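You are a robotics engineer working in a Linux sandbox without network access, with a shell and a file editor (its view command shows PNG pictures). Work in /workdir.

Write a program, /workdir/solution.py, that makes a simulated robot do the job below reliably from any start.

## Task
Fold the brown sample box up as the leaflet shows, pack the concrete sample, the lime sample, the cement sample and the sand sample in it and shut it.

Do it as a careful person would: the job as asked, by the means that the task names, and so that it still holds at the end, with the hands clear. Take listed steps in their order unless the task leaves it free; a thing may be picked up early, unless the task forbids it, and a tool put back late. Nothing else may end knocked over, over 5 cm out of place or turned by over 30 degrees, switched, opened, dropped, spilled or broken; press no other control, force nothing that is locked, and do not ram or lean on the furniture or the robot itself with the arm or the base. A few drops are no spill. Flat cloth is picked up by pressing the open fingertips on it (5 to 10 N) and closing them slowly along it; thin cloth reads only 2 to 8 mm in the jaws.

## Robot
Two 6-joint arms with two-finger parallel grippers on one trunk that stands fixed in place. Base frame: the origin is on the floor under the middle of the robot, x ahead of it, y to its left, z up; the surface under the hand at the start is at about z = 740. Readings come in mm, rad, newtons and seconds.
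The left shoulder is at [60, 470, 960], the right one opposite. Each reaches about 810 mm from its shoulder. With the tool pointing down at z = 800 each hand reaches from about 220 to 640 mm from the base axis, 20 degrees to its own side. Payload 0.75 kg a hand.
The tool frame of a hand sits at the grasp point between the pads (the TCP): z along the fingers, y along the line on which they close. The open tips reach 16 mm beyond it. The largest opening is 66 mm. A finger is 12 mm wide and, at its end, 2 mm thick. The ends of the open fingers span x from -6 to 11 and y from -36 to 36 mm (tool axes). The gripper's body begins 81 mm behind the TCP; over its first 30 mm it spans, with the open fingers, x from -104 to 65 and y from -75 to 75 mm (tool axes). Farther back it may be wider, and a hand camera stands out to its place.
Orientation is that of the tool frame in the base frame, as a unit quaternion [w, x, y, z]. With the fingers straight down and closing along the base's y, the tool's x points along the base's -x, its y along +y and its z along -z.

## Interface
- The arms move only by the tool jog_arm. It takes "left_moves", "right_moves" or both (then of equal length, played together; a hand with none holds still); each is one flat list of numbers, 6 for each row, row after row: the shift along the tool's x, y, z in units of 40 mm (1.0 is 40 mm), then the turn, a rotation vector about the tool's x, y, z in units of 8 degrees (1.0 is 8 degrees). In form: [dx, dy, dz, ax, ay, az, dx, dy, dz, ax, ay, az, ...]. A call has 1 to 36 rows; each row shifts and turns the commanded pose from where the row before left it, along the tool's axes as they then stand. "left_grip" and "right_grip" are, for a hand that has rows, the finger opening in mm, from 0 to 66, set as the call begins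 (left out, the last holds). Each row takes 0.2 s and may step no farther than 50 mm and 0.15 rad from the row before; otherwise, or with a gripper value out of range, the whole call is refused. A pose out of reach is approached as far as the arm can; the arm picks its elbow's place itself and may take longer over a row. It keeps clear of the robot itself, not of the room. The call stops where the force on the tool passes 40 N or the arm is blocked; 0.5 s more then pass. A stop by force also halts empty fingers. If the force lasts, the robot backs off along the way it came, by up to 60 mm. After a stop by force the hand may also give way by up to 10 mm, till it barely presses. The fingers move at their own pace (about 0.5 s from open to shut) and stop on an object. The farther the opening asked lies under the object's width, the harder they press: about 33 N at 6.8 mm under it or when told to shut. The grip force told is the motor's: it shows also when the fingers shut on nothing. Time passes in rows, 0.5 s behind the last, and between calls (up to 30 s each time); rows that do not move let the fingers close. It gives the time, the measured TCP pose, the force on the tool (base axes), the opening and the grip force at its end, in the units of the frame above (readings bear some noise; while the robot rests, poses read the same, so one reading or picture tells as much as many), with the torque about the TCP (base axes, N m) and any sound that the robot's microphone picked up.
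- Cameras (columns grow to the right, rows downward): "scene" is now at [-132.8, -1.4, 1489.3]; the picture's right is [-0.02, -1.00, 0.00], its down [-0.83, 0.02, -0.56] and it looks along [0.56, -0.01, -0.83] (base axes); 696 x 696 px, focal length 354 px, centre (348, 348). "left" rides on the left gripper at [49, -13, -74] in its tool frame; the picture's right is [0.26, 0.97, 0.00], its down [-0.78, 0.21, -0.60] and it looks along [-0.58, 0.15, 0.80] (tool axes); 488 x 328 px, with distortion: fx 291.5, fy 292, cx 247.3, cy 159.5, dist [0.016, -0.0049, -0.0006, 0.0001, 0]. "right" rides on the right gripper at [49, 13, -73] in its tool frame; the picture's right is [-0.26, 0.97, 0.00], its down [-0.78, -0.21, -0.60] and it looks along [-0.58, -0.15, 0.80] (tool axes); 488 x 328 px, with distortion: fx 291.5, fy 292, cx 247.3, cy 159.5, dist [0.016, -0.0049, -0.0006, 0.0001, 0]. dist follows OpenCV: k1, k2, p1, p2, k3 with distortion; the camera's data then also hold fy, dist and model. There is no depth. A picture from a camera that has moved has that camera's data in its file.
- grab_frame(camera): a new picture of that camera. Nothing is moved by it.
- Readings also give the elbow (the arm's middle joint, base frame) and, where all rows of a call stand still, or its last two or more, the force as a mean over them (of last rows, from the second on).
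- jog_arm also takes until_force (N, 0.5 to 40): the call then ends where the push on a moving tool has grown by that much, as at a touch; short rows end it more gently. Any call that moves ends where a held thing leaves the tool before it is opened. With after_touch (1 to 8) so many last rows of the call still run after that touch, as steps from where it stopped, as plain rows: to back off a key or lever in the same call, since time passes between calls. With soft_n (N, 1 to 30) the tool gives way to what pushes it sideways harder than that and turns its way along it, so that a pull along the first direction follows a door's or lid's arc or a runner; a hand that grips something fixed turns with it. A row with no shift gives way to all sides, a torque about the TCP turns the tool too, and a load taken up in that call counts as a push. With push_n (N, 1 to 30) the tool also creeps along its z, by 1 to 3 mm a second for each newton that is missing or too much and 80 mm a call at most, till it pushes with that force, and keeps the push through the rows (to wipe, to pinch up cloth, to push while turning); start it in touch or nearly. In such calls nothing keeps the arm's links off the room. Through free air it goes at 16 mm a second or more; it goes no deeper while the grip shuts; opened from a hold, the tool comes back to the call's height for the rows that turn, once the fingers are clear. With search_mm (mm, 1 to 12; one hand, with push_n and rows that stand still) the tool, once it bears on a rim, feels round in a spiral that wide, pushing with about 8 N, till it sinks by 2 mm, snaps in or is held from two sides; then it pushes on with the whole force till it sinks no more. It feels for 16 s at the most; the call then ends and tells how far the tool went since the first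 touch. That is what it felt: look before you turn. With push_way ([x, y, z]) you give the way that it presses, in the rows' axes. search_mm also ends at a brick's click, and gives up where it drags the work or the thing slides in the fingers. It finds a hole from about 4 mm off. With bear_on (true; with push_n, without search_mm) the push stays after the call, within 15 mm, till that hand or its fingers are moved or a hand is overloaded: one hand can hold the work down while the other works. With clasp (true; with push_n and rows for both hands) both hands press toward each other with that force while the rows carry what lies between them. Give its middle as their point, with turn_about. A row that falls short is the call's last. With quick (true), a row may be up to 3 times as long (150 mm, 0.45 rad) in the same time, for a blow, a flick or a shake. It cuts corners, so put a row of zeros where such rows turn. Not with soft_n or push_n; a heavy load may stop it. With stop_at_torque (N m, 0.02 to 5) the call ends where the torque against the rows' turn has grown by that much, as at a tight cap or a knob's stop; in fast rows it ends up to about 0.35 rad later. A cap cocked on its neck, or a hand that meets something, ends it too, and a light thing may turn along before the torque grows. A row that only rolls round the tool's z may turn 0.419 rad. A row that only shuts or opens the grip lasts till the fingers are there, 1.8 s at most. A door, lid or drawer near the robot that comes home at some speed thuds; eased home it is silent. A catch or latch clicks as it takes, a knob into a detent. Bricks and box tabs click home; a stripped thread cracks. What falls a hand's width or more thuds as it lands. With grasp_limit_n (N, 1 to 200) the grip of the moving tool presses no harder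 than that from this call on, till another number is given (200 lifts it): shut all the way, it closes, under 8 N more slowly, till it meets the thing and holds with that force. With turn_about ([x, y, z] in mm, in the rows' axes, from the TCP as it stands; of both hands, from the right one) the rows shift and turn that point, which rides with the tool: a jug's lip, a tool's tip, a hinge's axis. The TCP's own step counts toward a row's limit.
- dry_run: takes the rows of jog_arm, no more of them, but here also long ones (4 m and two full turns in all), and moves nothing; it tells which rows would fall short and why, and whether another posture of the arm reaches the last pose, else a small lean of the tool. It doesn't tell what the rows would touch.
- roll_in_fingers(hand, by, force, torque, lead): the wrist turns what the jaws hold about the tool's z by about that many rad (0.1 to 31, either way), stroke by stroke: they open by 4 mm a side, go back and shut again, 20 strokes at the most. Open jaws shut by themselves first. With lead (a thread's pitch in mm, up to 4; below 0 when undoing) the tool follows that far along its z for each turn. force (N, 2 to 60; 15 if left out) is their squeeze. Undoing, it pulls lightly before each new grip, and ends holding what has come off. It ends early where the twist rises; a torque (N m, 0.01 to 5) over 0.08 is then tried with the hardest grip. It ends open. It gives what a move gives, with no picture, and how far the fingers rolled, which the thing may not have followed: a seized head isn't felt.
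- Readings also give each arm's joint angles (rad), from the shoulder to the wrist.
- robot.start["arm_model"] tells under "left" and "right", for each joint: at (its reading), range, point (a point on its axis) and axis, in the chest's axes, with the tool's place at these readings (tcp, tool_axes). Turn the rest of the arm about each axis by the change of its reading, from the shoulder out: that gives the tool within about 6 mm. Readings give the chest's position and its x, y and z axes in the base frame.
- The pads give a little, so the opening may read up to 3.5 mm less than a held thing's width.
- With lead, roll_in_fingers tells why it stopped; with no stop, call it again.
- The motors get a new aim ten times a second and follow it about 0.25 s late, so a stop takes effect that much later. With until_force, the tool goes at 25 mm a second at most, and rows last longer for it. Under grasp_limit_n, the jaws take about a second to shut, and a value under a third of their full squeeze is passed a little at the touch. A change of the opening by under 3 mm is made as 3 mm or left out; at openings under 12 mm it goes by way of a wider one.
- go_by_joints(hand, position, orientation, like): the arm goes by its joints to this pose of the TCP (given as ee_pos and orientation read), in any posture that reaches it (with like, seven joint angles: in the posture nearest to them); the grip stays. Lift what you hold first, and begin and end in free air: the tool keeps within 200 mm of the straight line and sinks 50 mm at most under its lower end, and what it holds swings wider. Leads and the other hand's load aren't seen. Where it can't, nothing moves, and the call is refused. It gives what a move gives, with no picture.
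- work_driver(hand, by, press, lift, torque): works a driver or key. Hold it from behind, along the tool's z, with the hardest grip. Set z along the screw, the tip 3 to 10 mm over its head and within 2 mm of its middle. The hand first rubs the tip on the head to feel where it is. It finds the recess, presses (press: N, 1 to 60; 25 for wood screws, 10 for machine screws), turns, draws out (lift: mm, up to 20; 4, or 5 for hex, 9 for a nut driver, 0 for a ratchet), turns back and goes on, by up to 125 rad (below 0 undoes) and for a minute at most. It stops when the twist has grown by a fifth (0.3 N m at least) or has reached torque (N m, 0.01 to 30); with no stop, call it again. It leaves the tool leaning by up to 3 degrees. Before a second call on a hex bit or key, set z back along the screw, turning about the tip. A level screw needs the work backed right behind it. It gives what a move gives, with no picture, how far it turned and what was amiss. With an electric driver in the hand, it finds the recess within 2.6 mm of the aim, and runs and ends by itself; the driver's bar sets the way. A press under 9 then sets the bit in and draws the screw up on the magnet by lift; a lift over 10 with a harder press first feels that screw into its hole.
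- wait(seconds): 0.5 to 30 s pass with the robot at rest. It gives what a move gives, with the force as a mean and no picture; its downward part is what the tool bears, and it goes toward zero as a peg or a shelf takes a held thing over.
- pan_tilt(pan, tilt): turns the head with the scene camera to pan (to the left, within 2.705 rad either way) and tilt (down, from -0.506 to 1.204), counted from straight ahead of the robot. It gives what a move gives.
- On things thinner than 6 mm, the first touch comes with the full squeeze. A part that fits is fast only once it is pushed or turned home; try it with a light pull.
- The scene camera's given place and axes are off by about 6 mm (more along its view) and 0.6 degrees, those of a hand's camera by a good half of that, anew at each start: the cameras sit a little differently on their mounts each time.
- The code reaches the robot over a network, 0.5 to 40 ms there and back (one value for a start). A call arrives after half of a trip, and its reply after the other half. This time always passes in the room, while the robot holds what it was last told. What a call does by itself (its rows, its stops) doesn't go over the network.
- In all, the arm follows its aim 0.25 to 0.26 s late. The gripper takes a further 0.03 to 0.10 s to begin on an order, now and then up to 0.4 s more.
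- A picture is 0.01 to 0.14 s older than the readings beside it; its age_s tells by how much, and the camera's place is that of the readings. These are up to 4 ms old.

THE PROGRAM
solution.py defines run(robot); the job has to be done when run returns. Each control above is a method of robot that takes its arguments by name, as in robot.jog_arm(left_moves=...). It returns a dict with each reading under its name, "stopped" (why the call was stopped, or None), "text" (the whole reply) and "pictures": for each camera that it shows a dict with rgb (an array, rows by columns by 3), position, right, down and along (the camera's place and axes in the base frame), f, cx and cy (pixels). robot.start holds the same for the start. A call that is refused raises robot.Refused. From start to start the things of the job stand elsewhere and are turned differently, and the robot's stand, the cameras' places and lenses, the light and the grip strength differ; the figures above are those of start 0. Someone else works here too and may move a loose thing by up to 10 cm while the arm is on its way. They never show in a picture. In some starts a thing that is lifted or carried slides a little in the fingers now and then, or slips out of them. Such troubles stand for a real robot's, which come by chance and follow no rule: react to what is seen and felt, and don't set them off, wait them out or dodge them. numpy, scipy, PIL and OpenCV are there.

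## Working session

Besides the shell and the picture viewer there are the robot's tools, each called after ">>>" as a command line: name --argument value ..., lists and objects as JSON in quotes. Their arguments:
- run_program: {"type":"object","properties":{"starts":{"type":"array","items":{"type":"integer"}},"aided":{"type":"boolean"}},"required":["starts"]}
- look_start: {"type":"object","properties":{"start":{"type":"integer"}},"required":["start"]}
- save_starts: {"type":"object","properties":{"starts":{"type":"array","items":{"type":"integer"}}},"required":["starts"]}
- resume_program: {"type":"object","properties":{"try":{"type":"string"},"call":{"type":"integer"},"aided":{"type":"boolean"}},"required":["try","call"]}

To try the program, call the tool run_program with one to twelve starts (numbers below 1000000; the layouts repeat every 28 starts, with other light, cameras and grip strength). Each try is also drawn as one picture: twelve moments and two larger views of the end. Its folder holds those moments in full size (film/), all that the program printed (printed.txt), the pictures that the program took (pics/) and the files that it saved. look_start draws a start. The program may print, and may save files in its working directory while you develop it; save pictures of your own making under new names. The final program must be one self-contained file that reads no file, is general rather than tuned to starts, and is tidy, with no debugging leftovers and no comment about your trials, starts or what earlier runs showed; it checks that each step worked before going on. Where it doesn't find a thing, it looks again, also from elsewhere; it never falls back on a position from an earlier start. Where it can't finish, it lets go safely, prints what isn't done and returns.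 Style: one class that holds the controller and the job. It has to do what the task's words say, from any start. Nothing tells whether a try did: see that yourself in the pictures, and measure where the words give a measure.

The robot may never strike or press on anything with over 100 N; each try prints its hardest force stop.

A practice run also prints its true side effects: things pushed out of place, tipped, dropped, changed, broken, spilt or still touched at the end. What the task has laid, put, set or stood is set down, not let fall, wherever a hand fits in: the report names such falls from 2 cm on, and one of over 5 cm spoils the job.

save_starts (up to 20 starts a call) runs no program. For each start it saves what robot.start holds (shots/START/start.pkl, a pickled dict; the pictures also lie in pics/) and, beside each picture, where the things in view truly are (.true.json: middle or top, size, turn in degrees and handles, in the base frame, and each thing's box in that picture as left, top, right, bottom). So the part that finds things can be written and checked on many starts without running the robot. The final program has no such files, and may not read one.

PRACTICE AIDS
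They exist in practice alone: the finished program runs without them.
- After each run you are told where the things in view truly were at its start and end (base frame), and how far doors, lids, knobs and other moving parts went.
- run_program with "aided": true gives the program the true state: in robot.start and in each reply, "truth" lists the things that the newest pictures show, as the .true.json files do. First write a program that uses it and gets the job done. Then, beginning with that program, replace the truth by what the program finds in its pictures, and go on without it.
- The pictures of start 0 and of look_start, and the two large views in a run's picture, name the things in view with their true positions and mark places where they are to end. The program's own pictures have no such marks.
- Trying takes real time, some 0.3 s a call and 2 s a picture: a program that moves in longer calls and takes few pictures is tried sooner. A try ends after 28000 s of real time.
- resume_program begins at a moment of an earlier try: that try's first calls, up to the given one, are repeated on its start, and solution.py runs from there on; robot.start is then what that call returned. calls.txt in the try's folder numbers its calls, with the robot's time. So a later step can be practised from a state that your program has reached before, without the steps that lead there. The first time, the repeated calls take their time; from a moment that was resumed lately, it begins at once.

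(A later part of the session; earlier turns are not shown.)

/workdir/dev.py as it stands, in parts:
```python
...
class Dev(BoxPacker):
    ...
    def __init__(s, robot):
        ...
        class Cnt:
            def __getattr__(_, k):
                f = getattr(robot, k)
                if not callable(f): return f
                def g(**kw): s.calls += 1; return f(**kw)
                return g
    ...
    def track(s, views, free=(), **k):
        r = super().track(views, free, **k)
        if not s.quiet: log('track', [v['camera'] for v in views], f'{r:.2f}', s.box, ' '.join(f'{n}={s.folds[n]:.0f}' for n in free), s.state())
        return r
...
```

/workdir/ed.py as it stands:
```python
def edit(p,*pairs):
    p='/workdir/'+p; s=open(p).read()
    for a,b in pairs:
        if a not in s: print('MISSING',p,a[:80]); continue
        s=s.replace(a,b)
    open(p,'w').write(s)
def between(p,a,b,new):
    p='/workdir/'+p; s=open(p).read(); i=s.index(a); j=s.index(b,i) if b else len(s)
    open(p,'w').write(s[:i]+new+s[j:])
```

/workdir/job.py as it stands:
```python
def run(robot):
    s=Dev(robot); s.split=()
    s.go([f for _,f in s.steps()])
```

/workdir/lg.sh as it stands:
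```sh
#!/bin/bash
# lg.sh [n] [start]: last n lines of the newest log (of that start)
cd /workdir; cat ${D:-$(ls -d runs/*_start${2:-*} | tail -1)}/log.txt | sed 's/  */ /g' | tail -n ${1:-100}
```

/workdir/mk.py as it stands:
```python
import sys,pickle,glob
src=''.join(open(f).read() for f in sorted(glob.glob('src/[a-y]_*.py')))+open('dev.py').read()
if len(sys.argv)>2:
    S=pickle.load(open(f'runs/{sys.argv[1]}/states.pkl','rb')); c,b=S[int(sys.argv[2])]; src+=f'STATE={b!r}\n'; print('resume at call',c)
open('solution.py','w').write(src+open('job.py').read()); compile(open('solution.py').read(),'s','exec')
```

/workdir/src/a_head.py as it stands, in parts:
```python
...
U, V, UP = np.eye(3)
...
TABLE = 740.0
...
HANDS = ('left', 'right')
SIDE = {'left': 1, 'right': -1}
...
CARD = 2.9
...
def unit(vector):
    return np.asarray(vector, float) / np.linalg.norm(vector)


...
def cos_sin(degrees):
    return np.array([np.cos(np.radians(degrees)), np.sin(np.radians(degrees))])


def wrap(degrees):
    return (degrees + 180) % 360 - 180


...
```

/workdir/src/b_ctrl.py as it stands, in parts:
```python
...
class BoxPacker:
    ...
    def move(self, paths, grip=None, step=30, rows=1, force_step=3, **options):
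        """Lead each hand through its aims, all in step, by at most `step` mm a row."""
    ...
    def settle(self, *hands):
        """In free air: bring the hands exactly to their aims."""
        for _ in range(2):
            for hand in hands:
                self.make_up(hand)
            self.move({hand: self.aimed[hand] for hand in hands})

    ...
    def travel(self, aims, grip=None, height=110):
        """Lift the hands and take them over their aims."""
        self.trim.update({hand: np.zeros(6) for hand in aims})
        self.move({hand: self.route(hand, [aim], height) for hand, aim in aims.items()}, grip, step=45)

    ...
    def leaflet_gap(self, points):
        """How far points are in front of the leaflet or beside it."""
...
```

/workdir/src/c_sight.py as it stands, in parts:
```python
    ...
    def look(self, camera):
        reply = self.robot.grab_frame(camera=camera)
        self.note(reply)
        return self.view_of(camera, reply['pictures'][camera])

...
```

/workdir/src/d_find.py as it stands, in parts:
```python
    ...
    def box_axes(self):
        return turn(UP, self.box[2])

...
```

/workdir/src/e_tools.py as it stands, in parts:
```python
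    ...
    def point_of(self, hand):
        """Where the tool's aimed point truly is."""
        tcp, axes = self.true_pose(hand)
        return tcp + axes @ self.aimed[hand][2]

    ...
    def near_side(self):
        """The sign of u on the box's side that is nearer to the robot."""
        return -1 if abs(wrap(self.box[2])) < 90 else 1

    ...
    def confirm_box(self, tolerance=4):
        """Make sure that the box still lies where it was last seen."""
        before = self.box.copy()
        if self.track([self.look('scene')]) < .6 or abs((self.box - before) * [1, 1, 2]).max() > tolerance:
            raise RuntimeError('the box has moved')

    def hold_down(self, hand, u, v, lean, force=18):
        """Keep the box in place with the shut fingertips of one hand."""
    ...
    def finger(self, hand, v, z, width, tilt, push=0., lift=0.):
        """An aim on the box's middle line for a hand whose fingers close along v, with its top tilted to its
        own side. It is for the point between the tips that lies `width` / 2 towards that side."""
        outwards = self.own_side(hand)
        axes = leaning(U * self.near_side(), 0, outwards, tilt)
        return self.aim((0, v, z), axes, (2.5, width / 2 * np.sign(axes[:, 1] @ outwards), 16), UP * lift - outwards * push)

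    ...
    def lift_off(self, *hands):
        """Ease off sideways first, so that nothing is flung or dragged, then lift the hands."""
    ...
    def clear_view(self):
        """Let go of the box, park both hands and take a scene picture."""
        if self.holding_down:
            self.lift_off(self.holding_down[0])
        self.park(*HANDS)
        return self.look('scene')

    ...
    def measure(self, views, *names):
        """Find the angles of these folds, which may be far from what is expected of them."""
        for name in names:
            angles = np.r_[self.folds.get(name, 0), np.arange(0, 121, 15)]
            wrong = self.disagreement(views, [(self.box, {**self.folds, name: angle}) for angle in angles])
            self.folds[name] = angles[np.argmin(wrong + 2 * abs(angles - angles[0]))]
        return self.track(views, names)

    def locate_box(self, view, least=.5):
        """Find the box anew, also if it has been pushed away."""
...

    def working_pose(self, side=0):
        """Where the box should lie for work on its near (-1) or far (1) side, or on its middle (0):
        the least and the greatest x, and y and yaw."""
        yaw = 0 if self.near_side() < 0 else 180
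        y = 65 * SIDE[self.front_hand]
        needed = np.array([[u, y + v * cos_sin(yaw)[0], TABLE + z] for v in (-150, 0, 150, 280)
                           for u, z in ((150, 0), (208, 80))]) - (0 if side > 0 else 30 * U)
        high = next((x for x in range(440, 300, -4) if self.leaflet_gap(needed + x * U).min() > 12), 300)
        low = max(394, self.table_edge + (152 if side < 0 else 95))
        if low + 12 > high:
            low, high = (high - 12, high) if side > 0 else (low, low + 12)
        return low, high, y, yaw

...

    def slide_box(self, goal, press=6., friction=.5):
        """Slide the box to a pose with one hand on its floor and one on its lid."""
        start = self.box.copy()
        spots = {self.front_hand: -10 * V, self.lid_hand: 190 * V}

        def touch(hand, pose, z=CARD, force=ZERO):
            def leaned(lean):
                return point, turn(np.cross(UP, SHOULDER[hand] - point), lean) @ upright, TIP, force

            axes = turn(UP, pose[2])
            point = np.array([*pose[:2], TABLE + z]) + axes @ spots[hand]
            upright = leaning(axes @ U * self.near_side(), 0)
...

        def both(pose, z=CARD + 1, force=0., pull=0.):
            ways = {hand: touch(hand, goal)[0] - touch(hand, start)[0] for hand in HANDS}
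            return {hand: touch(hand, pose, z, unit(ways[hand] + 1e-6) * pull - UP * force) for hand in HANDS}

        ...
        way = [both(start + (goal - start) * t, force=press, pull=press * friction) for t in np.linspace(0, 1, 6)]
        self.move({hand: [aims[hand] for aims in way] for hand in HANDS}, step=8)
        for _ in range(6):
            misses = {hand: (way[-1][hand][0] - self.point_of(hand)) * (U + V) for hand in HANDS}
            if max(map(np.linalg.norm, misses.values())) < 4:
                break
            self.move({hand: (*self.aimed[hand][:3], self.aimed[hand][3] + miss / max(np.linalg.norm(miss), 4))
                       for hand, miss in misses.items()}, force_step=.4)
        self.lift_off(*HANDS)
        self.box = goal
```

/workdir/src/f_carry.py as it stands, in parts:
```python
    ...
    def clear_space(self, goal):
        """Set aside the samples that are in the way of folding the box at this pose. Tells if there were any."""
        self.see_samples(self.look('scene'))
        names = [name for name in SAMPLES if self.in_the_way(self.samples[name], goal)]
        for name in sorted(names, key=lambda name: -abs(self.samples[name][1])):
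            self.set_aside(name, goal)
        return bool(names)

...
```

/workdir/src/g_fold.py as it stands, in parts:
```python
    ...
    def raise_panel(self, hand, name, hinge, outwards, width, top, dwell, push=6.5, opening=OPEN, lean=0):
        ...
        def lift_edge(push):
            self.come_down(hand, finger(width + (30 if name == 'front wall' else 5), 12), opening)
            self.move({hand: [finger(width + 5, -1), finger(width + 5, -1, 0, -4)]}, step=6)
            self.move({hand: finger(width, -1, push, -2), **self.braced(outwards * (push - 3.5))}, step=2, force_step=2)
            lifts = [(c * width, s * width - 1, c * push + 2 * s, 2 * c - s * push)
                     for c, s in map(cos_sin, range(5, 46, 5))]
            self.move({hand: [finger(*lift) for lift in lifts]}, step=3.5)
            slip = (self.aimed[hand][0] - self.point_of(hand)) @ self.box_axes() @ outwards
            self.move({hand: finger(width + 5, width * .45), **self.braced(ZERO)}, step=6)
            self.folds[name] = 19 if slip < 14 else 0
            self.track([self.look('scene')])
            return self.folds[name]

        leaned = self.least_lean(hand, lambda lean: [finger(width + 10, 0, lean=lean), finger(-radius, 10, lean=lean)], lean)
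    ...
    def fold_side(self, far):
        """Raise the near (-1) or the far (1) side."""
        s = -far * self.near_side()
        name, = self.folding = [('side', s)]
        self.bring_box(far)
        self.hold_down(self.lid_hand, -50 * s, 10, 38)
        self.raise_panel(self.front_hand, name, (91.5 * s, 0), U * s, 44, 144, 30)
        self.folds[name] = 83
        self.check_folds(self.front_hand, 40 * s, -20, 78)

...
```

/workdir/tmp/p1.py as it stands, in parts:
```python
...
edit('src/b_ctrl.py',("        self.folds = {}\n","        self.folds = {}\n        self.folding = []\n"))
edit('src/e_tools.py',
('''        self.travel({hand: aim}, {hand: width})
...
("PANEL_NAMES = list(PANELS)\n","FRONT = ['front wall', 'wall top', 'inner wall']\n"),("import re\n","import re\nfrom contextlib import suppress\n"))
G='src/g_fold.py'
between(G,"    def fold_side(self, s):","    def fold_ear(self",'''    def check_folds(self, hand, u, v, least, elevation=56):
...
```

```bash
cd /workdir && sed -i 's/if not callable(f): return f/if not callable(f) or isinstance(f, type): return f/' dev.py; for s in 1 3 10 21; do echo "=== $s"; ./lg.sh 400 $s | awk '/stage 5/{p=1} p' | grep -v '^$' | head -n -9 | cut -c1-170 | head -34; done
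```

```text
=== 1
=== stage 5 after call 299
track ['scene'] 1.00 [ 402.7 65.7 -180. ] 
track ['scene'] 0.99 [ 402.8 65.7 -179.9] 
[549] bear_down r(0,55,1)e(0,0,-2)w0F(0,-3,24) 
track ['scene'] 0.99 [ 402.9 65.7 -179.9] 
[557] crease_wall_top l(1,-167,0)e(1,1,1)F(0,-1,11) 
[558] crease_wall_top l(1,-162,0)e(1,1,1)F(4,-19,6) r(1,56,1)e(1,1,-2)w0F(1,6,25) 
[563] crease_wall_top l(1,-138,42)e(1,13,5)F(-1,-7,0) box(399,65,180.0,t0) iw=15 wt=48 
[565] crease_wall_top l(0,-124,47)e(0,6,7)F(8,-8,10) r(0,57,1)e(0,2,-2)w0F(2,2,25) wt=67 
[566] lead l(0,-123,47)e(0,2,5)F(7,-9,17) 
[567] lead l(0,-106,48)e(0,11,5)F(4,-4,14) wt=88 
[568] lead l(0,-106,48)e(0,5,5)F(4,-2,18) iw=14 wt=90 
[569] lead l(0,-106,47)e(0,4,4)F(4,-2,21) 
[571] crease_wall_top l(1,-150,68)e(1,0,-2) r(0,57,1)e(0,2,-2)w0F(2,2,26) iw=4 wt=47 
track ['scene'] 1.01 [ 403.2 63.9 -180. ] front wall=2 wall top=47 inner wall=-1 
come_down box(400,64,179.0,t0) iw=-2 wt=15 
settle box(401,63,179.0,t0) wt=14 
settle box(402,63,179.0,t0) 
[576] lift_edge l(-22,-127,21)e(0,0,0) box(409,57,177.0,t0) wt=3 stopped in row 7 (left hand): the force on the tool passed its limit at 40 N (the readings are from after
TROUBLE lift_edge < <genexpr> < raise_panel < fold_front RuntimeError('stopped in row 7 (left hand): the force on the tool passed its limit at 40 N (the readings are from
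 from after the stop); the commanded pose is now the measured one
=== 3
=== stage 5 after call 299
track ['scene'] 1.00 [ 397.8 59.1 -180.1] 
track ['scene'] 1.00 [ 397.9 59. -180.1] 
[550] bear_down r(1,57,3)e(1,2,0)w0F(3,1,27) 
track ['scene'] 1.00 [ 398.1 59.2 -180. ] 
[558] crease_wall_top l(-2,-167,0)e(-2,1,1)F(3,-3,13) 
[559] crease_wall_top l(-1,-161,0)e(-1,2,1)F(3,-17,7) r(1,57,3)e(1,2,0)w0F(2,8,28) 
[564] crease_wall_top l(-2,-147,37)e(-2,4,0)F(-2,-10,0) iw=15 wt=31 fw=3 
[566] crease_wall_top l(-3,-131,45)e(-3,-1,5)F(8,-13,15) r(1,58,3)e(0,3,0)w0F(2,4,28) box(396,53,180.0,t0) iw=14 wt=58 fw=-0 
[567] lead l(-2,-119,47)e(-2,6,5)F(4,-8,18) wt=73 
[568] lead l(-2,-107,48)e(-2,10,5)F(2,-4,16) wt=88 
[569] lead l(-3,-106,48)e(-3,5,5)F(1,-3,19) iw=13 wt=90 
[570] lead l(-2,-107,47)e(-2,3,4)F(1,-2,22) iw=11 
[572] crease_wall_top l(-2,-155,69)e(-2,-5,-1) r(2,57,4)e(1,2,1)w0F(2,1,28) iw=1 wt=45 
track ['scene'] 1.01 [ 398.6 58.5 -180. ] front wall=0 wall top=46 inner wall=-2 
come_down iw=-4 wt=18 
settle box(397,53,179.0,t0) wt=15 
settle box(400,51,178.0,t0) wt=18 
[578] lift_edge l(-24,-125,21)e(0,0,0) box(407,45,177.0,t0) iw=-5 wt=5 stopped in row 7 (left hand): the force on the tool passed its limit at 40 N (the readings are from
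TROUBLE lift_edge < <genexpr> < raise_panel < fold_front RuntimeError('stopped in row 7 (left hand): the force on the tool passed its limit at 40 N (the readings are from
 from after the stop); the commanded pose is now the measured one
=== 10
=== stage 5 after call 268
track ['scene'] 0.99 [ 435.6 66. -180.9] 
track ['scene'] 1.02 [ 435.5 65.9 -180.9] 
[494] bear_down r(-3,55,4)e(-3,0,1)w0F(1,-5,24) box(436,71,180.0,t0) 
track ['scene'] 1.00 [ 435.7 66.2 -180.9] 
[502] crease_wall_top l(2,-170,1)e(2,-2,2)F(3,-2,9) 
[503] crease_wall_top l(4,-163,0)e(4,0,1)F(8,-19,7) r(-2,55,4)e(-2,0,1)w0F(2,6,27) 
[508] crease_wall_top l(2,-139,42)e(2,12,6)F(-1,-6,0) box(436,70,179.0,t0) iw=15 wt=47 
[510] crease_wall_top l(2,-126,48)e(2,4,8)F(9,-10,10) r(-3,56,4)e(-3,1,1)w0F(0,1,25) wt=64 
[511] lead l(2,-117,49)e(2,8,7)F(8,-7,17) iw=14 wt=77 
[512] lead l(2,-104,48)e(2,13,5)F(6,-3,16) wt=92 
[513] lead l(2,-104,48)e(2,7,5)F(8,-1,19) iw=12 wt=94 
[514] lead l(2,-104,47)e(2,6,4)F(9,-1,22) 
[516] crease_wall_top l(-2,-152,68)e(-2,-2,-2) r(-3,56,4)e(-3,1,1)w0F(4,3,28) iw=1 wt=49 
track ['scene'] 1.00 [ 436.2 64.4 -180.9] front wall=2 wall top=48 inner wall=0 
come_down box(437,69,179.0,t0) iw=-4 wt=15 
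settle box(438,69,179.0,t0) 
[522] lift_edge l(-18,-157,0)e(-18,-35,1)F(10,-26,13) box(446,62,177.0,t0) wt=4 
[523] lift_edge l(-24,-125,23)e(0,0,0) r(-10,69,23)e(0,0,0)w0 box(447,59,177.0,t0) iw=-1 wt=12 stopped in row 3 (left hand): the arm was blocked (hand on something outsid
TROUBLE lift_edge < <genexpr> < raise_panel < fold_front RuntimeError('stopped in row 3 (left hand): the arm was blocked (hand on something outside); the commanded pose i
on something outside); the commanded pose is now the measured one
=== 21
=== stage 5 after call 283
track ['scene'] 0.99 [404.1 -59.5 0.3] 
track ['scene'] 1.00 [404. -59.6 0.2] 
[526] bear_down l(1,57,3)e(1,1,0)w0F(0,-1,27) 
track ['scene'] 1.00 [403.9 -59.3 0.2] 
[534] crease_wall_top r(0,-170,1)e(0,-2,2)F(-2,-2,11) 
[536] crease_wall_top r(-2,-163,1)e(-2,0,2)F(-7,-18,7) l(1,57,2)e(1,2,-1)w0F(-1,7,24) 
[540] crease_wall_top r(-1,-140,42)e(-1,11,5)F(0,-6,0) box(404,-59,1.0,t0) iw=15 wt=46 
[543] crease_wall_top r(-1,-127,47)e(-1,3,7)F(-9,-11,13) l(1,57,2)e(1,3,-1)w0F(1,0,26) iw=13 wt=65 
[544] lead r(-1,-113,49)e(-1,12,7)F(-6,-4,15) wt=82 
[545] lead r(0,-109,49)e(0,8,6)F(-7,-4,20) wt=88 
[546] lead r(-1,-104,47)e(-1,7,4)F(-6,-2,20) wt=95 
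[546] lead r(-1,-103,47)e(-1,7,4)F(-5,-1,22) 
[549] crease_wall_top r(0,-149,67)e(0,1,-3) l(2,58,2)e(1,3,-1)w0F(-1,0,26) iw=1 wt=49 
track ['scene'] 1.04 [404.2 -58.3 0.3] front wall=0 wall top=49 inner wall=1 
come_down wt=19 iw=-3 
settle wt=16 
[554] lift_edge r(6,-131,3)e(6,-10,4)F(-10,-12,20) wt=1 iw=-1 
[556] lift_edge r(-1,-106,4)e(-1,10,5)F(-1,-8,5) l(1,57,2)e(1,3,-1)w0F(-3,6,26) wt=18 
[560] lift_edge r(-19,-79,28)e(-19,24,-2)F(0,0,-5) box(405,-59,1.0,t0) 
[561] lift_edge r(-2,-124,17)e(-2,-2,-3) l(1,57,2)e(1,3,-1)w0F(-1,-1,26) 
track ['scene'] 0.92 [404.1 -58.5 0.2] 
come_down wt=15 
settle wt=14 
settle wt=12 
[568] lift_edge r(7,-129,3)e(7,-7,4)F(-7,-9,19) wt=1 
[569] lift_edge r(-12,-88,4)e(-12,28,5)F(-2,-7,3) l(1,57,2)e(1,3,-1)w0F(-2,8,26) wt=17 
[574] lift_edge r(-24,-71,29)e(-24,32,-2)F(-1,0,-5) 
[575] lift_edge r(0,-122,17)e(0,-1,-3) l(2,56,3)e(2,2,0)w0F(-1,0,27) 
track ['scene'] 0.92 [404.3 -59.2 0.2] 
come_down wt=14 
settle wt=13 
[581] lift_edge r(5,-128,3)e(5,-7,4)F(-8,-10,20) wt=1 
[583] lift_edge r(-30,-69,5)e(-30,48,6)F(-4,-3,3) l(1,56,2)e(1,1,-1)w0F(1,7,22) box(404,-60,0.0,t0) FE-=89 wt=16 
```

```bash
cd /workdir && ls runs/043_start17; sed 's/  */ /g' runs/043_start17/log.txt | cut -c1-150 | head -60; for s in 13 23; do echo "=== $s"; ./lg.sh 400 $s | awk '/stage 1/{p=1} p' | grep -v '^$' | grep -v carry | head -n -9 | cut -c1-170 | tail -32; done
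```

```text
calls.txt
film
film.png
log.txt
pics
pics.pkl
printed.txt
solution.py
states.pkl
=== stage 6 after call 288
travel box(398,56,178.0,t0) 
track ['scene'] 1.00 [404.4 56.6 178.6] 
[595] hold_down r(-2,56,2)e(-2,1,-1)w0F(-3,-4,24) 
track ['scene'] 0.99 [404.5 56.5 178.7] 
[603] crease_wall_top l(3,-168,-1)e(3,-1,0)F(6,-4,15) 
[604] crease_wall_top l(2,-162,-1)e(2,0,0)F(10,-21,13) r(-1,56,2)e(-2,1,-1)w0F(4,7,24) box(398,55,178.0,t0) 
[609] crease_wall_top l(2,-143,38)e(2,8,1)F(-1,-10,0) box(399,55,178.0,t0) iw=15 wt=41 
[611] crease_wall_top l(0,-125,46)e(0,5,6)F(8,-9,11) r(-2,56,3)e(-2,1,0)w0F(4,5,28) box(399,54,178.0,t0) wt=65 
[613] lead l(0,-108,47)e(0,10,4)F(7,-4,12) iw=13 wt=88 
[614] lead l(1,-104,45)e(1,6,2)F(5,-2,14) wt=94 
[615] lead l(0,-103,45)e(0,3,2)F(5,-3,15) wt=96 
[615] lead l(0,-102,46)e(0,4,3)F(6,-1,16) wt=97 
[618] crease_wall_top l(-1,-150,66)e(-1,0,-4) r(-2,57,2)e(-2,2,-1)w0F(0,0,27) box(399,55,178.0,t0) iw=1 wt=51 fw=1 
track ['scene'] 1.00 [405.2 55. 178.5] wall top=52 
[623] raise_panel l(-5,-125,0)e(-5,-4,1)F(5,-4,4) wt=60 
[625] raise_panel l(-1,-117,-1)e(-1,0,0)F(7,-18,5) r(-2,55,2)e(-2,2,-1)w0F(2,9,27) wt=73 
[629] raise_panel l(2,-91,31)e(2,12,1)F(0,-5,-3) box(399,54,178.0,t0) wt=51 fw=64 S-=83 
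[630] raise_panel l(0,-122,19)e(0,0,-1) r(-1,55,2)e(-2,1,-1)w0F(3,2,25) fw=30 
[633] raise_panel l(-2,-95,20)e(-2,0,-2)F(-2,-2,-8) fw=54 
[634] lead l(0,-89,27)e(0,0,-1)F(-2,-3,-8) box(399,54,178.0,t1) fw=64 
[635] lead l(0,-79,31)e(0,3,-1)F(-7,0,-6) box(399,54,178.0,t0) fw=79 FE-=87 S-=82 
[636] lead l(1,-76,32)e(1,0,-1)F(-9,2,-6) box(399,54,178.0,t1) fw=84 FE-=88 FE+=88 
[637] lead l(3,-75,35)e(3,2,2)F(3,-8,-4) wt=50 bw=1 fw=86 FE-=91 FE+=91 
[638] lead l(2,-73,36)e(2,4,2)F(6,-9,0) wt=49 fw=90 FE-=95 FE+=96 
[642] raise_panel l(-1,-112,85)e(-1,-1,-5) box(399,54,178.0,t0) bw=0 fw=47 FE-=84 FE+=86 
track ['scene'] 0.95 [405.5 54.7 178.6] front wall=44 
[648] roll_front l(-2,-94,67)e(-2,1,2)w54 fw=52 
[650] roll_front l(-1,-76,68)e(-1,4,2)w54F(5,-2,4) fw=63 
[651] roll_front l(-1,-58,69)e(-1,4,3)w54F(4,-4,3) fw=75 FE-=86 
[652] roll_front l(1,-44,70)e(1,6,4)w54F(5,-5,4) fw=80 FE-=87 FE+=87 
[653] roll_front l(0,-60,45)e(0,-2,-1)w50F(6,-5,4) iw=4 fw=84 FE-=90 FE+=90 
[654] roll_front l(-1,-60,44)e(-1,-2,-1)w50F(4,-5,6) 
[655] roll_front l(-1,-55,40)e(-1,0,2)w48F(2,-4,1) iw=8 fw=92 FE-=100 FE+=100 S+=83 S-=83 
[656] roll_front l(-2,-55,34)e(-2,0,3)w45F(4,-6,4) iw=18 S+=85 S-=85 
[657] roll_front l(-2,-55,29)e(-2,0,3)w42F(7,-10,14) iw=23 FE-=98 FE+=99 S-=88 S+=88 
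[658] roll_front l(-4,-56,20)e(-4,0,1)w37F(4,-8,9) box(400,54,178.0,t0) FE-=92 FE+=93 S-=90 S+=90 
[661] roll_front l(-1,-57,14)e(-1,0,2)w33F(3,-6,5) iw=41 fw=90 FE-=90 FE+=91 
[663] roll_front l(0,-59,8)e(0,0,1)w28F(1,-7,6) box(400,53,178.0,t0) iw=54 
[666] roll_front l(0,-61,7)e(0,0,0)w23 iw=64 fw=88 FE+=90 
[667] roll_front l(0,-61,8)e(0,2,1)w23 
[668] roll_front l(0,-62,7)e(0,2,-1)w21 iw=72 S-=89 S+=89 
[668] roll_front l(0,-63,8)e(0,3,-1)w18 iw=84 
[670] roll_front l(0,-67,8)e(0,1,-1)w10 iw=107 fw=90 S+=88 S-=88 
[671] roll_front l(0,-68,9)e(0,1,-1)w8 iw=109 
[672] roll_front l(0,-67,9)e(0,1,-1)w8F(-8,10,5) 
[674] roll_front l(0,-68,8)e(0,1,-2)w8F(-9,9,6) 
[675] roll_front l(-1,-68,8)e(-1,1,-2)w9F(-9,9,5) iw=106 
[676] roll_front l(4,-71,7)e(4,-3,-3)w24 box(400,52,178.0,t0) iw=102 
[678] roll_front l(1,-69,78)e(1,-1,-2)w24 
[680] lift_off r(0,59,25)e(1,2,-3)w0 box(399,51,178.0,t0) 
track ['scene'] 1.00 [403.9 52.2 178.6] wt=77 
[693] click_front l(-2,-65,49)e(-2,1,2)w40 
[694] click_front l(-1,-66,46)e(-1,0,0)w40F(-2,3,8) wt=81 iw=98 heard: click, click
[695] click_front l(-1,-66,46)e(-1,0,0)w40F(1,-1,14) 
[696] click_front l(-1,-66,46)e(-1,0,0)w40F(-1,2,19) wt=82 iw=97 
[697] click_front l(-1,-66,45)e(-1,0,-1)w40F(0,2,24) box(399,51,178.0,t1) wt=88 iw=91 bw=-1 
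[698] click_front l(-2,-67,45)e(-2,-1,-1)w40F(0,1,29) box(399,51,178.0,t2) wt=91 iw=88 S+=89 S-=89 
[701] click_front l(-3,-65,91)e(-3,1,1)w40 box(398,53,178.0,t0) 
=== stage 7 after call 374
=== 13
[122] slide_box l(-17,44,0)e(-4,-1,-4)w0F(-3,8,3) r(-11,247,4)e(2,2,0)w0F(-3,2,4) box(478,70,178.0,t0) 
[123] slide_box l(-18,43,1)e(-5,-2,-3)w0F(0,3,8) r(-9,244,4)e(4,-1,0)w0F(2,5,3) box(478,71,178.0,t0) 
[125] lift_off l(-18,42,22)e(0,-1,-7)w0 r(-5,244,23)e(4,0,-5)w0 
track ['scene'] 0.99 [ 484. 68.8 -182.1] 
track ['scene'] 1.00 [ 484. 68.8 -182.1] 
[139] bear_down r(-48,11,3)e(2,1,0)w0F(-6,-7,21) box(477,71,178.0,t0) 
track ['scene'] 0.99 [ 484. 68.4 -182. ] 
travel box(477,70,178.0,t0) 
[148] lift_edge l(139,0,-2)e(-1,0,-1)F(2,-1,7) 
[149] lift_edge l(134,1,-2)e(-2,1,-1)F(19,-4,6) r(-48,12,3)e(2,2,0)w0F(-9,-4,21) box(477,69,178.0,t0) 
[153] lift_edge l(119,0,30)e(-3,0,0)F(11,0,0) box(478,69,178.0,t0) S+=48 
[154] lift_edge l(138,-2,17)e(-2,-2,-3) r(-49,13,3)e(1,3,0)w0F(-5,-4,23) S+=21 
track ['scene'] 1.03 [ 484.5 66.5 -182.7] 
[158] raise_panel l(124,-1,13)e(9,-1,-9)F(8,-5,-9) box(478,69,177.0,t0) S+=36 
[159] lead l(114,0,18)e(5,0,-9)F(10,-2,-13) box(484,65,176.0,t0) S+=46 
[160] lead l(87,-4,39)e(-14,-4,8)F(0,6,-5) box(488,62,175.0,t0) S+=82 
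[160] lead l(71,-13,44)e(-23,-13,11)F(-3,3,2) S+=40 
[161] lead l(79,-6,34)e(-6,-6,2)F(0,-1,3) 
[162] lead l(76,-2,29)e(-2,-2,-1)F(-2,2,3) 
[163] lead l(76,1,22)e(5,1,-3)F(-1,2,3) 
[164] lead l(72,3,20)e(4,3,-1)F(5,-7,2) 
[165] lead l(70,-1,18)e(2,-1,-3)F(-5,7,-2) 
[166] lead l(69,-1,18)e(2,-1,-3)F(-2,2,-3) 
wait30 
[200] raise_panel l(130,-1,85)e(0,-1,-5) S+=34 
[202] lift_off r(-56,21,18)e(2,3,-10)w0 box(486,60,175.0,t0) 
track ['scene'] 0.74 [ 492.1 58. -184.8] 
track ['scene'] 0.74 [ 492.2 57.9 -184.8] 
track ['scene', 'left'] 0.98 [ 493.1 59.2 -184.9] ('side', 1)=33 
TROUBLE check_folds < fold_side RuntimeError('the card has sprung back too far')
ung back too far')
RuntimeError: the card has sprung back too far
=== 23
[159] slide_box l(2,-9,18)e(2,1,-2)w0 r(2,189,17)e(2,-1,-3)w0 
[162] slide_box l(1,-10,7)e(1,0,3)w0 r(-1,189,9)e(-1,-1,5)w0 
[163] slide_box l(1,-11,3)e(2,-1,-1)w0F(0,0,3) r(0,191,3)e(0,1,-1)w0F(-7,-7,9) 
[166] slide_box l(68,86,3)e(14,9,-1)w0F(4,-7,5) r(66,283,3)e(4,7,-1)w0F(-6,-5,1) box(425,70,-179.0,t0) 
[168] slide_box l(67,86,3)e(13,9,-1)w0F(1,-1,5) r(66,284,3)e(4,7,-1)w0F(-3,-2,2) 
[169] slide_box l(66,85,3)e(13,9,-1)w0F(5,-4,5) r(64,283,4)e(3,6,0)w0F(-4,-2,1) 
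[170] slide_box l(59,81,3)e(6,5,-1)w0F(5,-4,7) r(68,279,4)e(6,3,0)w0F(-2,-2,-2) box(431,74,179.0,t0) 
[171] slide_box l(55,77,3)e(1,1,-1)w0F(0,1,1) r(67,279,4)e(5,3,0)w0F(3,0,0) box(434,76,179.0,t0) 
[172] slide_box l(52,75,3)e(-2,-1,-1)w0F(3,0,6) r(64,278,5)e(2,2,1)w0F(3,2,-1) box(436,78,179.0,t0) 
[174] lift_off l(51,75,29)e(-1,0,0)w0 r(67,280,28)e(3,3,-1)w0 box(437,78,179.0,t0) 
track ['scene'] 0.99 [ 438.7 76.6 -181. ] 
track ['scene'] 1.00 [ 438.9 76.8 -181. ] 
[187] bear_down r(-51,13,2)e(-1,3,-1)w0F(-8,-10,17) box(436,77,179.0,t0) 
track ['scene'] 1.02 [ 438.3 75.9 -181. ] 
[197] lift_edge l(140,-2,-1)e(0,-2,0)F(3,-3,11) 
[198] lift_edge l(132,-2,0)e(-3,-2,1)F(19,-8,9) r(-51,14,2)e(0,5,-1)w0F(-3,1,20) box(437,76,179.0,t0) 
[202] lift_edge l(88,-19,30)e(-35,-19,-1)F(-1,0,-4) box(439,74,178.0,t0) S+=5 
[203] lift_edge l(139,-2,18)e(-2,-2,-2) r(-54,17,1)e(-3,7,-2)w0F(-2,-1,25) 
track ['scene'] 1.01 [ 441.9 72.6 -182.5] 
[209] lift_edge l(141,1,0)e(1,1,1)F(2,-3,10) 
[210] lift_edge l(132,-1,0)e(-4,-1,1)F(21,-4,8) r(-50,12,3)e(-3,7,0)w0F(-10,-2,19) box(440,74,178.0,t0) 
[215] lift_edge l(98,-14,27)e(-25,-14,-3)F(6,1,-6) box(440,75,177.0,t0) S+=76 
[216] lift_edge l(141,1,19)e(0,1,-1) r(-50,12,2)e(-3,7,0)w0F(2,4,23) S+=37 
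track ['scene'] 0.87 [ 442.1 73.3 -183.6] 
[222] lift_edge l(142,-3,-1)e(1,-3,0)F(3,-4,13) 
[223] lift_edge l(96,-20,3)e(-40,-20,4)F(9,-1,3) r(-47,12,2)e(0,7,-1)w0F(-8,4,21) box(438,76,176.0,t0) S+=67 
[227] lift_edge l(95,-26,15)e(-27,-26,-15)F(3,2,-12) box(438,79,175.0,t3) S+=71 S-=3 bw=1 
[229] lift_edge l(140,-1,17)e(0,-1,-2) r(-46,10,2)e(1,5,-1)w0F(8,10,27) box(438,79,175.0,t0) S+=37 S-=2 
track ['scene'] 0.89 [ 440.3 76.9 -185.4] 
TROUBLE raise_panel < fold_side RuntimeError('the finger slips off the edge of the card')
he card')
RuntimeError: the finger slips off the edge of the card
```

```bash
cd /workdir && ./lg.sh 400 5 | grep -v carry | head -52 | cut -c1-150; grep -n "front wall' else" runs/043_start17/solution.py | head; cat mock.py | head -60
```

```text
=== stage 0 after call 0
shares 0.8260869565217391 [422. 129.8 -32.6] box(423,128,-33.0,t0) 266.0 (array([751., 124., 740.]), array([-0.1, 1. , 0. ]), np.float64(222.633898102
=== stage 1 after call 60
track ['scene'] 1.00 [422.1 129.8 -32.5] 
track ['scene'] 1.00 [422.1 129.8 -32.5] 
track ['scene'] 0.99 [422.1 129.8 -32.5] 
[211] slide_box l(-1,187,16)e(-1,-3,-4)w0 r(-1,-11,21)e(-1,-1,1)w0 
[213] slide_box l(0,192,7)e(0,2,3)w0 r(0,-9,2)e(0,1,-2)w0 
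[215] slide_box l(-2,191,4)e(-2,1,0)w0F(5,1,6) r(-2,-9,2)e(-2,1,-1)w0F(0,-2,8) 
[221] slide_box l(0,-13,4)e(-4,-10,0)w0F(-6,3,7) r(116,-175,4)e(4,-4,0)w0F(-1,10,5) box(424,-52,-12.0,t0) 
[222] slide_box l(0,-13,4)e(-4,-10,0)w0F(-3,2,6) r(116,-175,4)e(5,-4,0)w0F(0,9,6) 
[223] slide_box l(0,-13,4)e(-4,-10,0)w0F(-7,0,8) r(116,-176,3)e(4,-4,-1)w0F(2,0,4) 
[224] slide_box l(1,-12,5)e(-3,-9,1)w0F(-7,-1,7) r(115,-175,3)e(3,-3,-1)w0F(1,2,3) box(424,-51,-13.0,t0) 
[225] slide_box l(4,-5,4)e(0,-2,0)w0F(-2,-2,7) r(107,-172,3)e(-5,0,0)w0F(2,4,2) box(424,-48,-14.0,t0) 
[226] slide_box l(5,-3,4)e(0,0,0)w0F(0,-4,6) r(105,-171,3)e(-6,1,-1)w0F(1,7,3) box(424,-47,-15.0,t0) 
[228] slide_box l(5,-2,4)e(1,1,0)w0F(0,-3,6) r(106,-171,3)e(-6,1,-1)w0F(-3,5,3) 
[229] lift_off l(7,1,33)e(2,3,4)w0 r(106,-173,24)e(0,-3,-4)w0 
track ['scene'] 0.26 [422. -54.7 -7. ] 
track ['scene'] 0.98 [425.6 -46.9 -14.1] 
track ['scene'] 0.41 [454.2 65.3 165.6] 
track ['scene'] 1.00 [425.4 -47.1 -14.1] 
[239] slide_box l(-2,189,15)e(-2,-1,-5)w0 r(-2,-8,20)e(-2,2,0)w0 
[241] slide_box l(0,189,8)e(-1,-1,4)w0 r(0,-11,4)e(0,-1,0)w0 
[242] slide_box l(-1,190,5)e(-2,0,1)w0F(-3,1,5) r(0,-11,3)e(0,-1,-1)w0F(-2,-4,8) 
[245] slide_box l(-49,161,5)e(-6,-6,1)w0F(7,-1,0) r(8,-34,3)e(2,-6,-1)w0F(2,9,4) box(423,-68,-5.0,t0) 
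[246] slide_box l(-51,160,4)e(-8,-6,0)w0F(8,-5,2) r(8,-34,3)e(3,-7,-1)w0F(3,8,5) 
[247] slide_box l(-52,161,4)e(-8,-5,0)w0F(1,-2,0) r(8,-33,4)e(3,-5,0)w0F(2,4,4) 
[248] slide_box l(-51,162,4)e(-7,-4,0)w0F(3,-5,2) r(8,-33,4)e(2,-5,0)w0F(1,0,2) box(423,-67,-5.0,t0) 
[250] slide_box l(-46,171,5)e(-3,4,1)w0F(0,-1,-1) r(-1,-28,4)e(-7,0,0)w0F(1,2,1) box(421,-62,-8.0,t0) 
[251] slide_box l(-43,174,5)e(0,8,1)w0F(3,-1,-1) r(2,-28,4)e(-4,-1,0)w0F(-1,-1,0) box(422,-61,-8.0,t0) 
[252] slide_box l(-45,167,5)e(-2,1,1)w0F(2,0,0) r(4,-29,4)e(-1,-2,0)w0F(-1,0,2) box(423,-62,-8.0,t0) 
[253] lift_off l(-45,168,29)e(0,1,0)w0 r(0,-32,23)e(-4,-3,-6)w0 
track ['scene'] 0.98 [424.2 -62. -7. ] 
track ['scene'] 0.97 [424.1 -61.9 -7.1] 
[263] slide_box l(-1,191,15)e(-1,1,-5)w0 r(-3,-9,21)e(-3,1,1)w0 
[266] slide_box l(1,190,8)e(1,0,5)w0 r(1,-8,6)e(1,2,2)w0 
[266] slide_box l(0,191,5)e(0,1,1)w0F(-1,1,7) r(1,-9,3)e(1,1,-1)w0F(-3,-3,7) 
[268] slide_box l(-30,183,5)e(-6,-2,1)w0F(8,-4,2) r(6,-15,3)e(4,-2,0)w0F(1,10,7) box(425,-68,-4.0,t0) 
[269] slide_box l(-30,183,5)e(-7,-2,1)w0F(7,-3,1) r(6,-15,4)e(4,-2,0)w0F(1,5,5) box(425,-69,-4.0,t0) 
[270] slide_box l(-30,183,5)e(-6,-2,1)w0F(3,-3,0) r(6,-16,4)e(4,-3,0)w0F(1,3,5) 
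[272] slide_box l(-29,184,4)e(-6,-1,1)w0F(4,-4,-1) r(5,-16,4)e(4,-3,0)w0F(6,4,4) 
[273] slide_box l(-27,187,5)e(-3,2,1)w0F(4,-5,1) r(5,-16,3)e(3,-3,-1)w0F(2,-2,0) box(424,-68,-5.0,t0) 
[274] slide_box l(-21,194,5)e(2,8,1)w0F(-3,2,-1) r(-3,-11,3)e(-5,2,-1)w0F(2,0,2) box(418,-63,-5.0,t0) 
[275] slide_box l(-22,189,6)e(1,3,2)w0F(2,-1,-1) r(-4,-10,3)e(-6,3,-1)w0F(-1,-3,4) box(417,-63,-5.0,t0) 
[277] lift_off l(-22,190,30)e(1,1,1)w0 r(-5,-13,23)e(-1,-3,-6)w0 box(418,-63,-5.0,t0) 
track ['scene'] 0.99 [418.9 -61.8 -4.2] 
track ['scene'] 0.98 [418.8 -62. -4.2] 
[286] slide_box l(3,191,19)e(3,1,-1)w0 r(-2,-10,22)e(-2,0,2)w0 
[289] slide_box l(0,188,8)e(0,-2,4)w0 r(4,-5,7)e(4,4,3)w0 
[290] slide_box l(0,189,4)e(0,-1,0)w0F(1,0,8) r(4,-6,4)e(4,4,0)w0F(-5,-7,11) 
[291] slide_box l(-16,181,5)e(-7,-6,1)w0F(9,-3,4) r(11,-13,3)e(5,0,-1)w0F(-6,1,10) box(422,-68,-1.0,t0) 
[292] slide_box l(-18,181,4)e(-9,-6,0)w0F(4,-2,0) r(12,-13,3)e(6,0,-1)w0F(-1,4,9) box(423,-69,-1.0,t0) 
1142:            self.come_down(hand, finger(width + (30 if name == 'front wall' else 5), 12), opening)
"""offline stand-in: perfect arms, flat-colour pictures of what the program believes"""
import sys,pickle,json,glob,os,io,contextlib
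os.chdir('/workdir/tmp'); G={}; exec(open('/workdir/solution.py').read(),G); globals().update({k:v for k,v in G.items() if not k.startswith('__')})
def truth(n):
    T={}
    for f in glob.glob(f'/workdir/shots/{n}/pics/*.true.json'):
        t=json.load(open(f)); t=t if isinstance(t,list) else t['things']; T.update({x['name']:x for x in t})
    return T
class Mock:
    class Refused(Exception): pass
    def __init__(s,n):
        s.start=pickle.load(open(f'/workdir/shots/{n}/start.pkl','rb')); s.T=truth(n); s.t=0; s.b=None; s.n=n
        s.r={k:v for k,v in s.start.items() if k not in('pictures','arm_model')}; s.r['text']=''
        b=G['BoxPacker'](s); s.pose=dict(b.commanded); s.mount=b.mount; s.calls=0
    def reply(s):
        for h,(p,R) in s.pose.items():
            q=arm_joints(h,p,R); assert q is not None,('unreach',h,p); k=-SIDE[h]; x,y,z,w=Rotation.from_matrix(R).as_quat()
            s.r.update({h+'_ee_pos':list(p),h+'_orientation':[w,x,y,z],h+'_joint angles':[k*q[0],q[1],0,q[2],k*q[3],q[4],k*q[5]]})
        s.r['clock']=s.t; s.calls+=1; return dict(s.r)
    def jog_arm(s,**k):
        for h in HANDS:
            if h+'_moves' not in k: assert h+'_grip' not in k; continue
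            M=np.reshape(k[h+'_moves'],(-1,6)); assert len(M)<=36; p,R=s.pose[h]
            for m in M:
                assert np.linalg.norm(m[:3])*40<=50 and np.radians(np.linalg.norm(m[3:])*8)<=.15
                p=p+R@m[:3]*40; R=R@spin(np.radians(m[3:]*8))
            s.pose[h]=p,R
            if h+'_grip' in k: assert 0<=k[h+'_grip']<=66; s.r[h+'_width']=max(k[h+'_grip'],getattr(s,'held',0))
        s.t+=len(M)*.2+.5; return s.reply()
    def wait(s,seconds): assert .5<=seconds<=30; s.t+=seconds; return s.reply()
    def pan_tilt(s,pan,tilt): return s.reply()
    def go_by_joints(s,hand,position,orientation,like=None):
        w,x,y,z=orientation; s.pose[hand]=np.array(position),Rotation.from_quat([x,y,z,w]).as_matrix(); return s.reply()
    def grab_frame(s,camera):
        c=dict(s.start['pictures'][camera])
        if camera!='scene':
            p,R=s.pose[camera]; c['position']=p+R@s.mount[camera][0]; A=R@s.mount[camera][1]; c.update(right=A[:,0],down=A[:,1],along=A[:,2]); c.pop('dist',0)
        v=dict(eye=c['position'],axes=G['BoxPacker'].axes_of(c),focal=np.array([c['f'],c.get('fy',c['f'])]),centre=np.array([c['cx'],c['cy']])-.5)
        H,W=c['rgb'].shape[:2]; px=np.stack(np.meshgrid(np.arange(W),np.arange(H)),-1).reshape(-1,2).astype(float); t=s.T['brown sample box']
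        im=np.full((H*W,3),140,np.uint8); P=on_level(v,px,0); im[(P[:,0]>640)&(P[:,0]<1100)&(abs(P[:,1])<210)]=200
        im[shows_card(v,panel_frames([*t['centre'][:2],t['yaw']],{}),px)]=(155,135,108); c['rgb']=im.reshape(H,W,3)
        return {'pictures':{camera:c},'text':'','stopped':None}
def blind(M):
    D=G['Dev']; T=M.T; t=T['brown sample box']; pos={k:np.array([*T[k]['centre'][:2],T[k]['yaw']%180]) for k in SAMPLES if k in T}
    for k in SAMPLES: pos.setdefault(k,np.array([560.,400*(-1 if k[0]=='c' else 1),0]))
    def cal(s):
        s.box=np.array([*t['centre'][:2],t['yaw']]); s.shares=[1]; s.front_hand,s.lid_hand=HANDS[::s.near_side()]
        e,l=EDGE.get(M.n,225),{1:535,3:590,9:580,2:620,22:630}.get(M.n,650); s.table_edge=e; s.leaflet=(np.array([l,0,740.]),V,220); s.park(*HANDS)
    D.calibrate=cal; D.confirm_box=lambda s,*a:None; D.see_front=lambda s,v:s.folds.update(zip(FRONT,[(0,48,0),(44,48,0),(90,90,90)][next(M.k)])); M.k=iter(range(3)); D.see_lid=lambda s,v:s.folds.update({'lid':s.folds.get('lid',0),'back wall':max(s.folds.get('back wall',0),12)}); D.note=lambda s,r:(G['BoxPacker'].note(s,r),setattr(s,'clicks',2)); D.look=lambda s,c:{'camera':c}; D.track=lambda s,*a,**k:1; D.measure=lambda s,*a,**k:1
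    D.point_of=lambda s,h:s.aimed[h][0]; D.make_up=lambda s,h:None
    D.find_sample=lambda s,v,k,*a,**kw:s.samples.get(k,pos[k]).copy()
    oc=G['BoxPacker'].carry
    def carry(s,h,k,*a): M.held=39 if k==CONCRETE else 45.5; oc(s,h,k,*a); M.held=0
    D.carry=carry; of=G['BoxPacker'].command_for
    def cf(s,h,a):
        s.at_=getattr(s,'at_',{}); s.at_[h]=a; s.n_=getattr(s,'n_',0)+1
        if s.leaflet and s.n_%3==0 and len(s.at_)==2:
            w={x:M.r[x+'_width'] for x in HANDS}; c=s.clearance(h,a,w[h]); P={x:s.at_[x][0]+(np.vstack([HAND_BODY[x],finger_cloud(w[x])])-s.at_[x][2])@s.at_[x][1].T for x in HANDS}
            d=cKDTree(P['left']).query(P['right'])[0].min() if np.linalg.norm(s.at_['left'][0]-s.at_['right'][0])<350 else 999
            key=f'{s.stage}{s.tag}'
```

```bash
cd /workdir && cat > tmp/p60.py <<'EOF'
from ed import *
edit('src/g_fold.py',
("finger(width + (30 if name == 'front wall' else 5), 12), opening)", "finger(width + (48 if name == 'front wall' else 5), 12), opening)"),
("""            slip = (self.aimed[hand][0] - self.point_of(hand)) @ self.box_axes() @ outwards
""", ""),
("""            self.folds[name] = 19 if slip < 14 else 0
            self.track([self.look('scene')])
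            return self.folds[name]
""", """            self.folds[name] = 15
            self.measure([self.look('scene'), self.look(hand)], name)
            return self.folds[name] >= 12
"""),
("""        self.bring_box(far)
        self.hold_down(self.lid_hand, -50""", """        self.bring_box(far * 135.5)
        self.hold_down(self.lid_hand, -50"""),
("""        self.bring_box(far)
        self.hold_down(self.front_hand, -35""", """        self.bring_box(far * 123.5)
        self.hold_down(self.front_hand, -35"""),
)
between('src/e_tools.py', "    def working_pose(", "    def slide_box(", '''    def working_pose(self, edge):
        """Where the box should lie for work on a card's edge this far beyond its middle line: the least
        and the greatest x, and y and yaw. A near edge lies well on the table, or well over its rim."""
        yaw = 0 if self.near_side() < 0 else 180
        y = 65 * SIDE[self.front_hand]
        needed = np.array([[u, y + v * cos_sin(yaw)[0], TABLE + z] for v in (-150, 0, 150, 280)
                           for u, z in ((150, 0), (208, 80))]) - (0 if edge > 0 else 30 * U)
        high = next((x for x in range(440, 300, -4) if self.leaflet_gap(needed + x * U).min() > 12), 300)
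        low = max(394, self.table_edge + 90)
        if edge < 0 and self.table_edge - edge > 406:
            high = min(high, self.table_edge - edge - 12)
            low = min(low, high - 12)
        elif edge < 0:
            low = max(low, self.table_edge - edge + 14)
        if low + 12 > high:
            low, high = (high - 12, high) if edge > 0 else (low, low + 12)
        return low, high, y, yaw

    def bring_box(self, edge=0):
        """Slide the box to where the next fold has room."""
        for _ in range(6):
            self.locate_box(self.clear_view())
            low, high, y, yaw = self.working_pose(edge)
            if low - 2 <= self.box[0] <= high + 2 and abs(self.box[1] - y) < 18 and abs(wrap(self.box[2] - yaw)) < 4.5:
                if not self.clear_space(self.box):
                    return
                continue
            goal = np.array([low + 6, y, self.box[2] + wrap(yaw - self.box[2])])
            if not self.clear_space(goal):
                self.slide_box(goal)
        raise RuntimeError('the box does not stay where it is put')

''')
between('src/e_tools.py', "        def both(pose,", "        self.lift_off(*HANDS)\n        self.box = goal", '''        def both(pose, z=CARD + 1, force=0.):
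            return {hand: touch(hand, pose, z, -UP * force) for hand in HANDS}

        def drag(hand):
            pull = unit(touch(hand, end)[0] - touch(hand, start)[0] + 1e-6) * friction
            return [touch(hand, start + (end - start) * t, CARD + 1, (pull - UP) * press) for t in np.linspace(0, 1, 6)]

        self.travel(both(start), dict.fromkeys(HANDS, 0))
        self.confirm_box(8)
        self.move(both(start, 20))
        self.settle(*HANDS)
        self.move(both(start), step=8)
        self.move(both(start, force=press))
        for _ in range(5):
            self.move({hand: drag(hand) for hand in HANDS}, step=8)
            self.box = goal.copy()
            self.locate_box(self.look('scene'), .3)
            miss = goal - self.box
            miss[2] = wrap(miss[2])
            if (abs(miss) < (5, 10, 2.5)).all() or (abs(miss) > (40, 40, 18)).any():
                break
            start, end = end, end + .8 * miss
''')
edit('src/e_tools.py', ("        self.lift_off(*HANDS)\n        self.box = goal\n", "        self.lift_off(*HANDS)\n"),
 ("        start = self.box.copy()\n        spots", "        start, end = self.box.copy(), goal\n        spots"))
EOF
cat ed.py; PYTHONPATH=. python3 tmp/p60.py && sed -n '/def slide_box/,$p' src/e_tools.py; sed -n 60,100p mock.py; cat allmock.sh
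```

```text
def edit(p,*pairs):
    p='/workdir/'+p; s=open(p).read()
    for a,b in pairs:
        if a not in s: print('MISSING',p,a[:80]); continue
        s=s.replace(a,b)
    open(p,'w').write(s)
def between(p,a,b,new):
    p='/workdir/'+p; s=open(p).read(); i=s.index(a); j=s.index(b,i) if b else len(s)
    open(p,'w').write(s[:i]+new+s[j:])
    def slide_box(self, goal, press=6., friction=.5):
        """Slide the box to a pose with one hand on its floor and one on its lid."""
        start, end = self.box.copy(), goal
        spots = {self.front_hand: -10 * V, self.lid_hand: 190 * V}

        def touch(hand, pose, z=CARD, force=ZERO):
            def leaned(lean):
                return point, turn(np.cross(UP, SHOULDER[hand] - point), lean) @ upright, TIP, force

            axes = turn(UP, pose[2])
            point = np.array([*pose[:2], TABLE + z]) + axes @ spots[hand]
            upright = leaning(axes @ U * self.near_side(), 0)
            return leaned(self.least_lean(hand, lambda lean: [leaned(lean)], 10, REACH - 25))

        def both(pose, z=CARD + 1, force=0.):
            return {hand: touch(hand, pose, z, -UP * force) for hand in HANDS}

        def drag(hand):
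            pull = unit(touch(hand, end)[0] - touch(hand, start)[0] + 1e-6) * friction
            return [touch(hand, start + (end - start) * t, CARD + 1, (pull - UP) * press) for t in np.linspace(0, 1, 6)]

        self.travel(both(start), dict.fromkeys(HANDS, 0))
        self.confirm_box(8)
        self.move(both(start, 20))
        self.settle(*HANDS)
        self.move(both(start), step=8)
        self.move(both(start, force=press))
        for _ in range(5):
            self.move({hand: drag(hand) for hand in HANDS}, step=8)
            self.box = goal.copy()
            self.locate_box(self.look('scene'), .3)
            miss = goal - self.box
            miss[2] = wrap(miss[2])
            if (abs(miss) < (5, 10, 2.5)).all() or (abs(miss) > (40, 40, 18)).any():
                break
            start, end = end, end + .8 * miss
        self.lift_off(*HANDS)

            key=f'{s.stage}{s.tag}'
            q=s.joints_for(h,a)
            if q is not None and (q[4]<.2 or abs(q[3])>1.6): M.warn[key+' q4']=f'{q[4]:.2f}/{q[3]:.1f}'
            if c<10: M.warn[key+' room']=min(M.warn.get(key+' room',99),round(c))
            if d<10: M.warn[key+' hands']=min(M.warn.get(key+' hands',99),round(d))
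        return of(s,h,a)
    D.command_for=cf; M.warn={}; return M
from scipy.spatial import cKDTree
EDGE={5:265,10:275,13:322,15:280,16:258,18:255,20:236,21:254,23:280,25:255,26:277}
G['log']=lambda *a:G['LOG'].append(' '.join(str(x) for x in a))
if __name__=='__main__':
    for n in map(int,sys.argv[1:]):
        G['LOG'].clear(); M=blind(Mock(n)); G['run'](M); print(n,f't={M.t:.0f}',M.warn,'\n'.join(G['LOG'][-int(os.environ.get('N',12)):]))
cd /workdir; python3 mk.py; (N=1 python3 mock.py $(seq 0 13) > tmp/o1.txt & N=1 python3 mock.py $(seq 14 27) > tmp/o2.txt; wait); cat tmp/o1.txt tmp/o2.txt | grep -v "^ " | grep . | sed "s/raise_panel/rp/g; s/ hands/H/g; s/'//g; s/=== stage.*//; s/Traceback.*//; s/t=[0-9]* //" | cut -c1-170 | tr '\n' '|'
```

```bash
cd /workdir && python3 mk.py && (N=1 timeout 500 python3 mock.py 13 23 5 > tmp/o1.txt & N=1 timeout 500 python3 mock.py 10 26 1 > tmp/o2.txt; wait); cut -c1-400 tmp/o1.txt tmp/o2.txt
```

```text
13 t=831 {'9raise_panel hands': 3, '9lead hands': 1, '12tuck_flap q4': '0.98/-1.6', '12travel q4': '1.23/1.7'} === stage 13 after call 430
23 t=898 {'9lead hands': 4, '9raise_panel hands': 1, '12tuck_flap q4': '0.98/-1.6', '12travel q4': '1.23/1.7'} === stage 13 after call 476
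5 t=925 {'9lead hands': 4, '9raise_panel hands': 1, '12tuck_flap q4': '0.99/1.6', '12travel q4': '1.21/-1.9'} === stage 13 after call 504
10 t=892 {'9raise_panel hands': 3, '9lead hands': 1, '12tuck_flap q4': '1.00/-1.6', '12settle q4': '0.98/-1.6', '12travel q4': '1.22/1.8'} === stage 13 after call 476
26 t=870 {'9raise_panel hands': 2, '9lead hands': 2, '12tuck_flap q4': '0.97/1.6', '12travel q4': '1.22/-1.8'} === stage 13 after call 459
1 t=944 {'1carry room': 0, '3fold_ear room': 2, '4settle room': 5, '4fold_ear room': 0, '9lead hands': 6, '9raise_panel hands': 5, '11carry room': 0, '12bear_down q4': '0.87/-1.6', '12tuck_flap q4': '1.00/-1.6', '12settle q4': '0.97/-1.6', '12travel q4': '1.22/1.9'} === stage 13 after call 504
```

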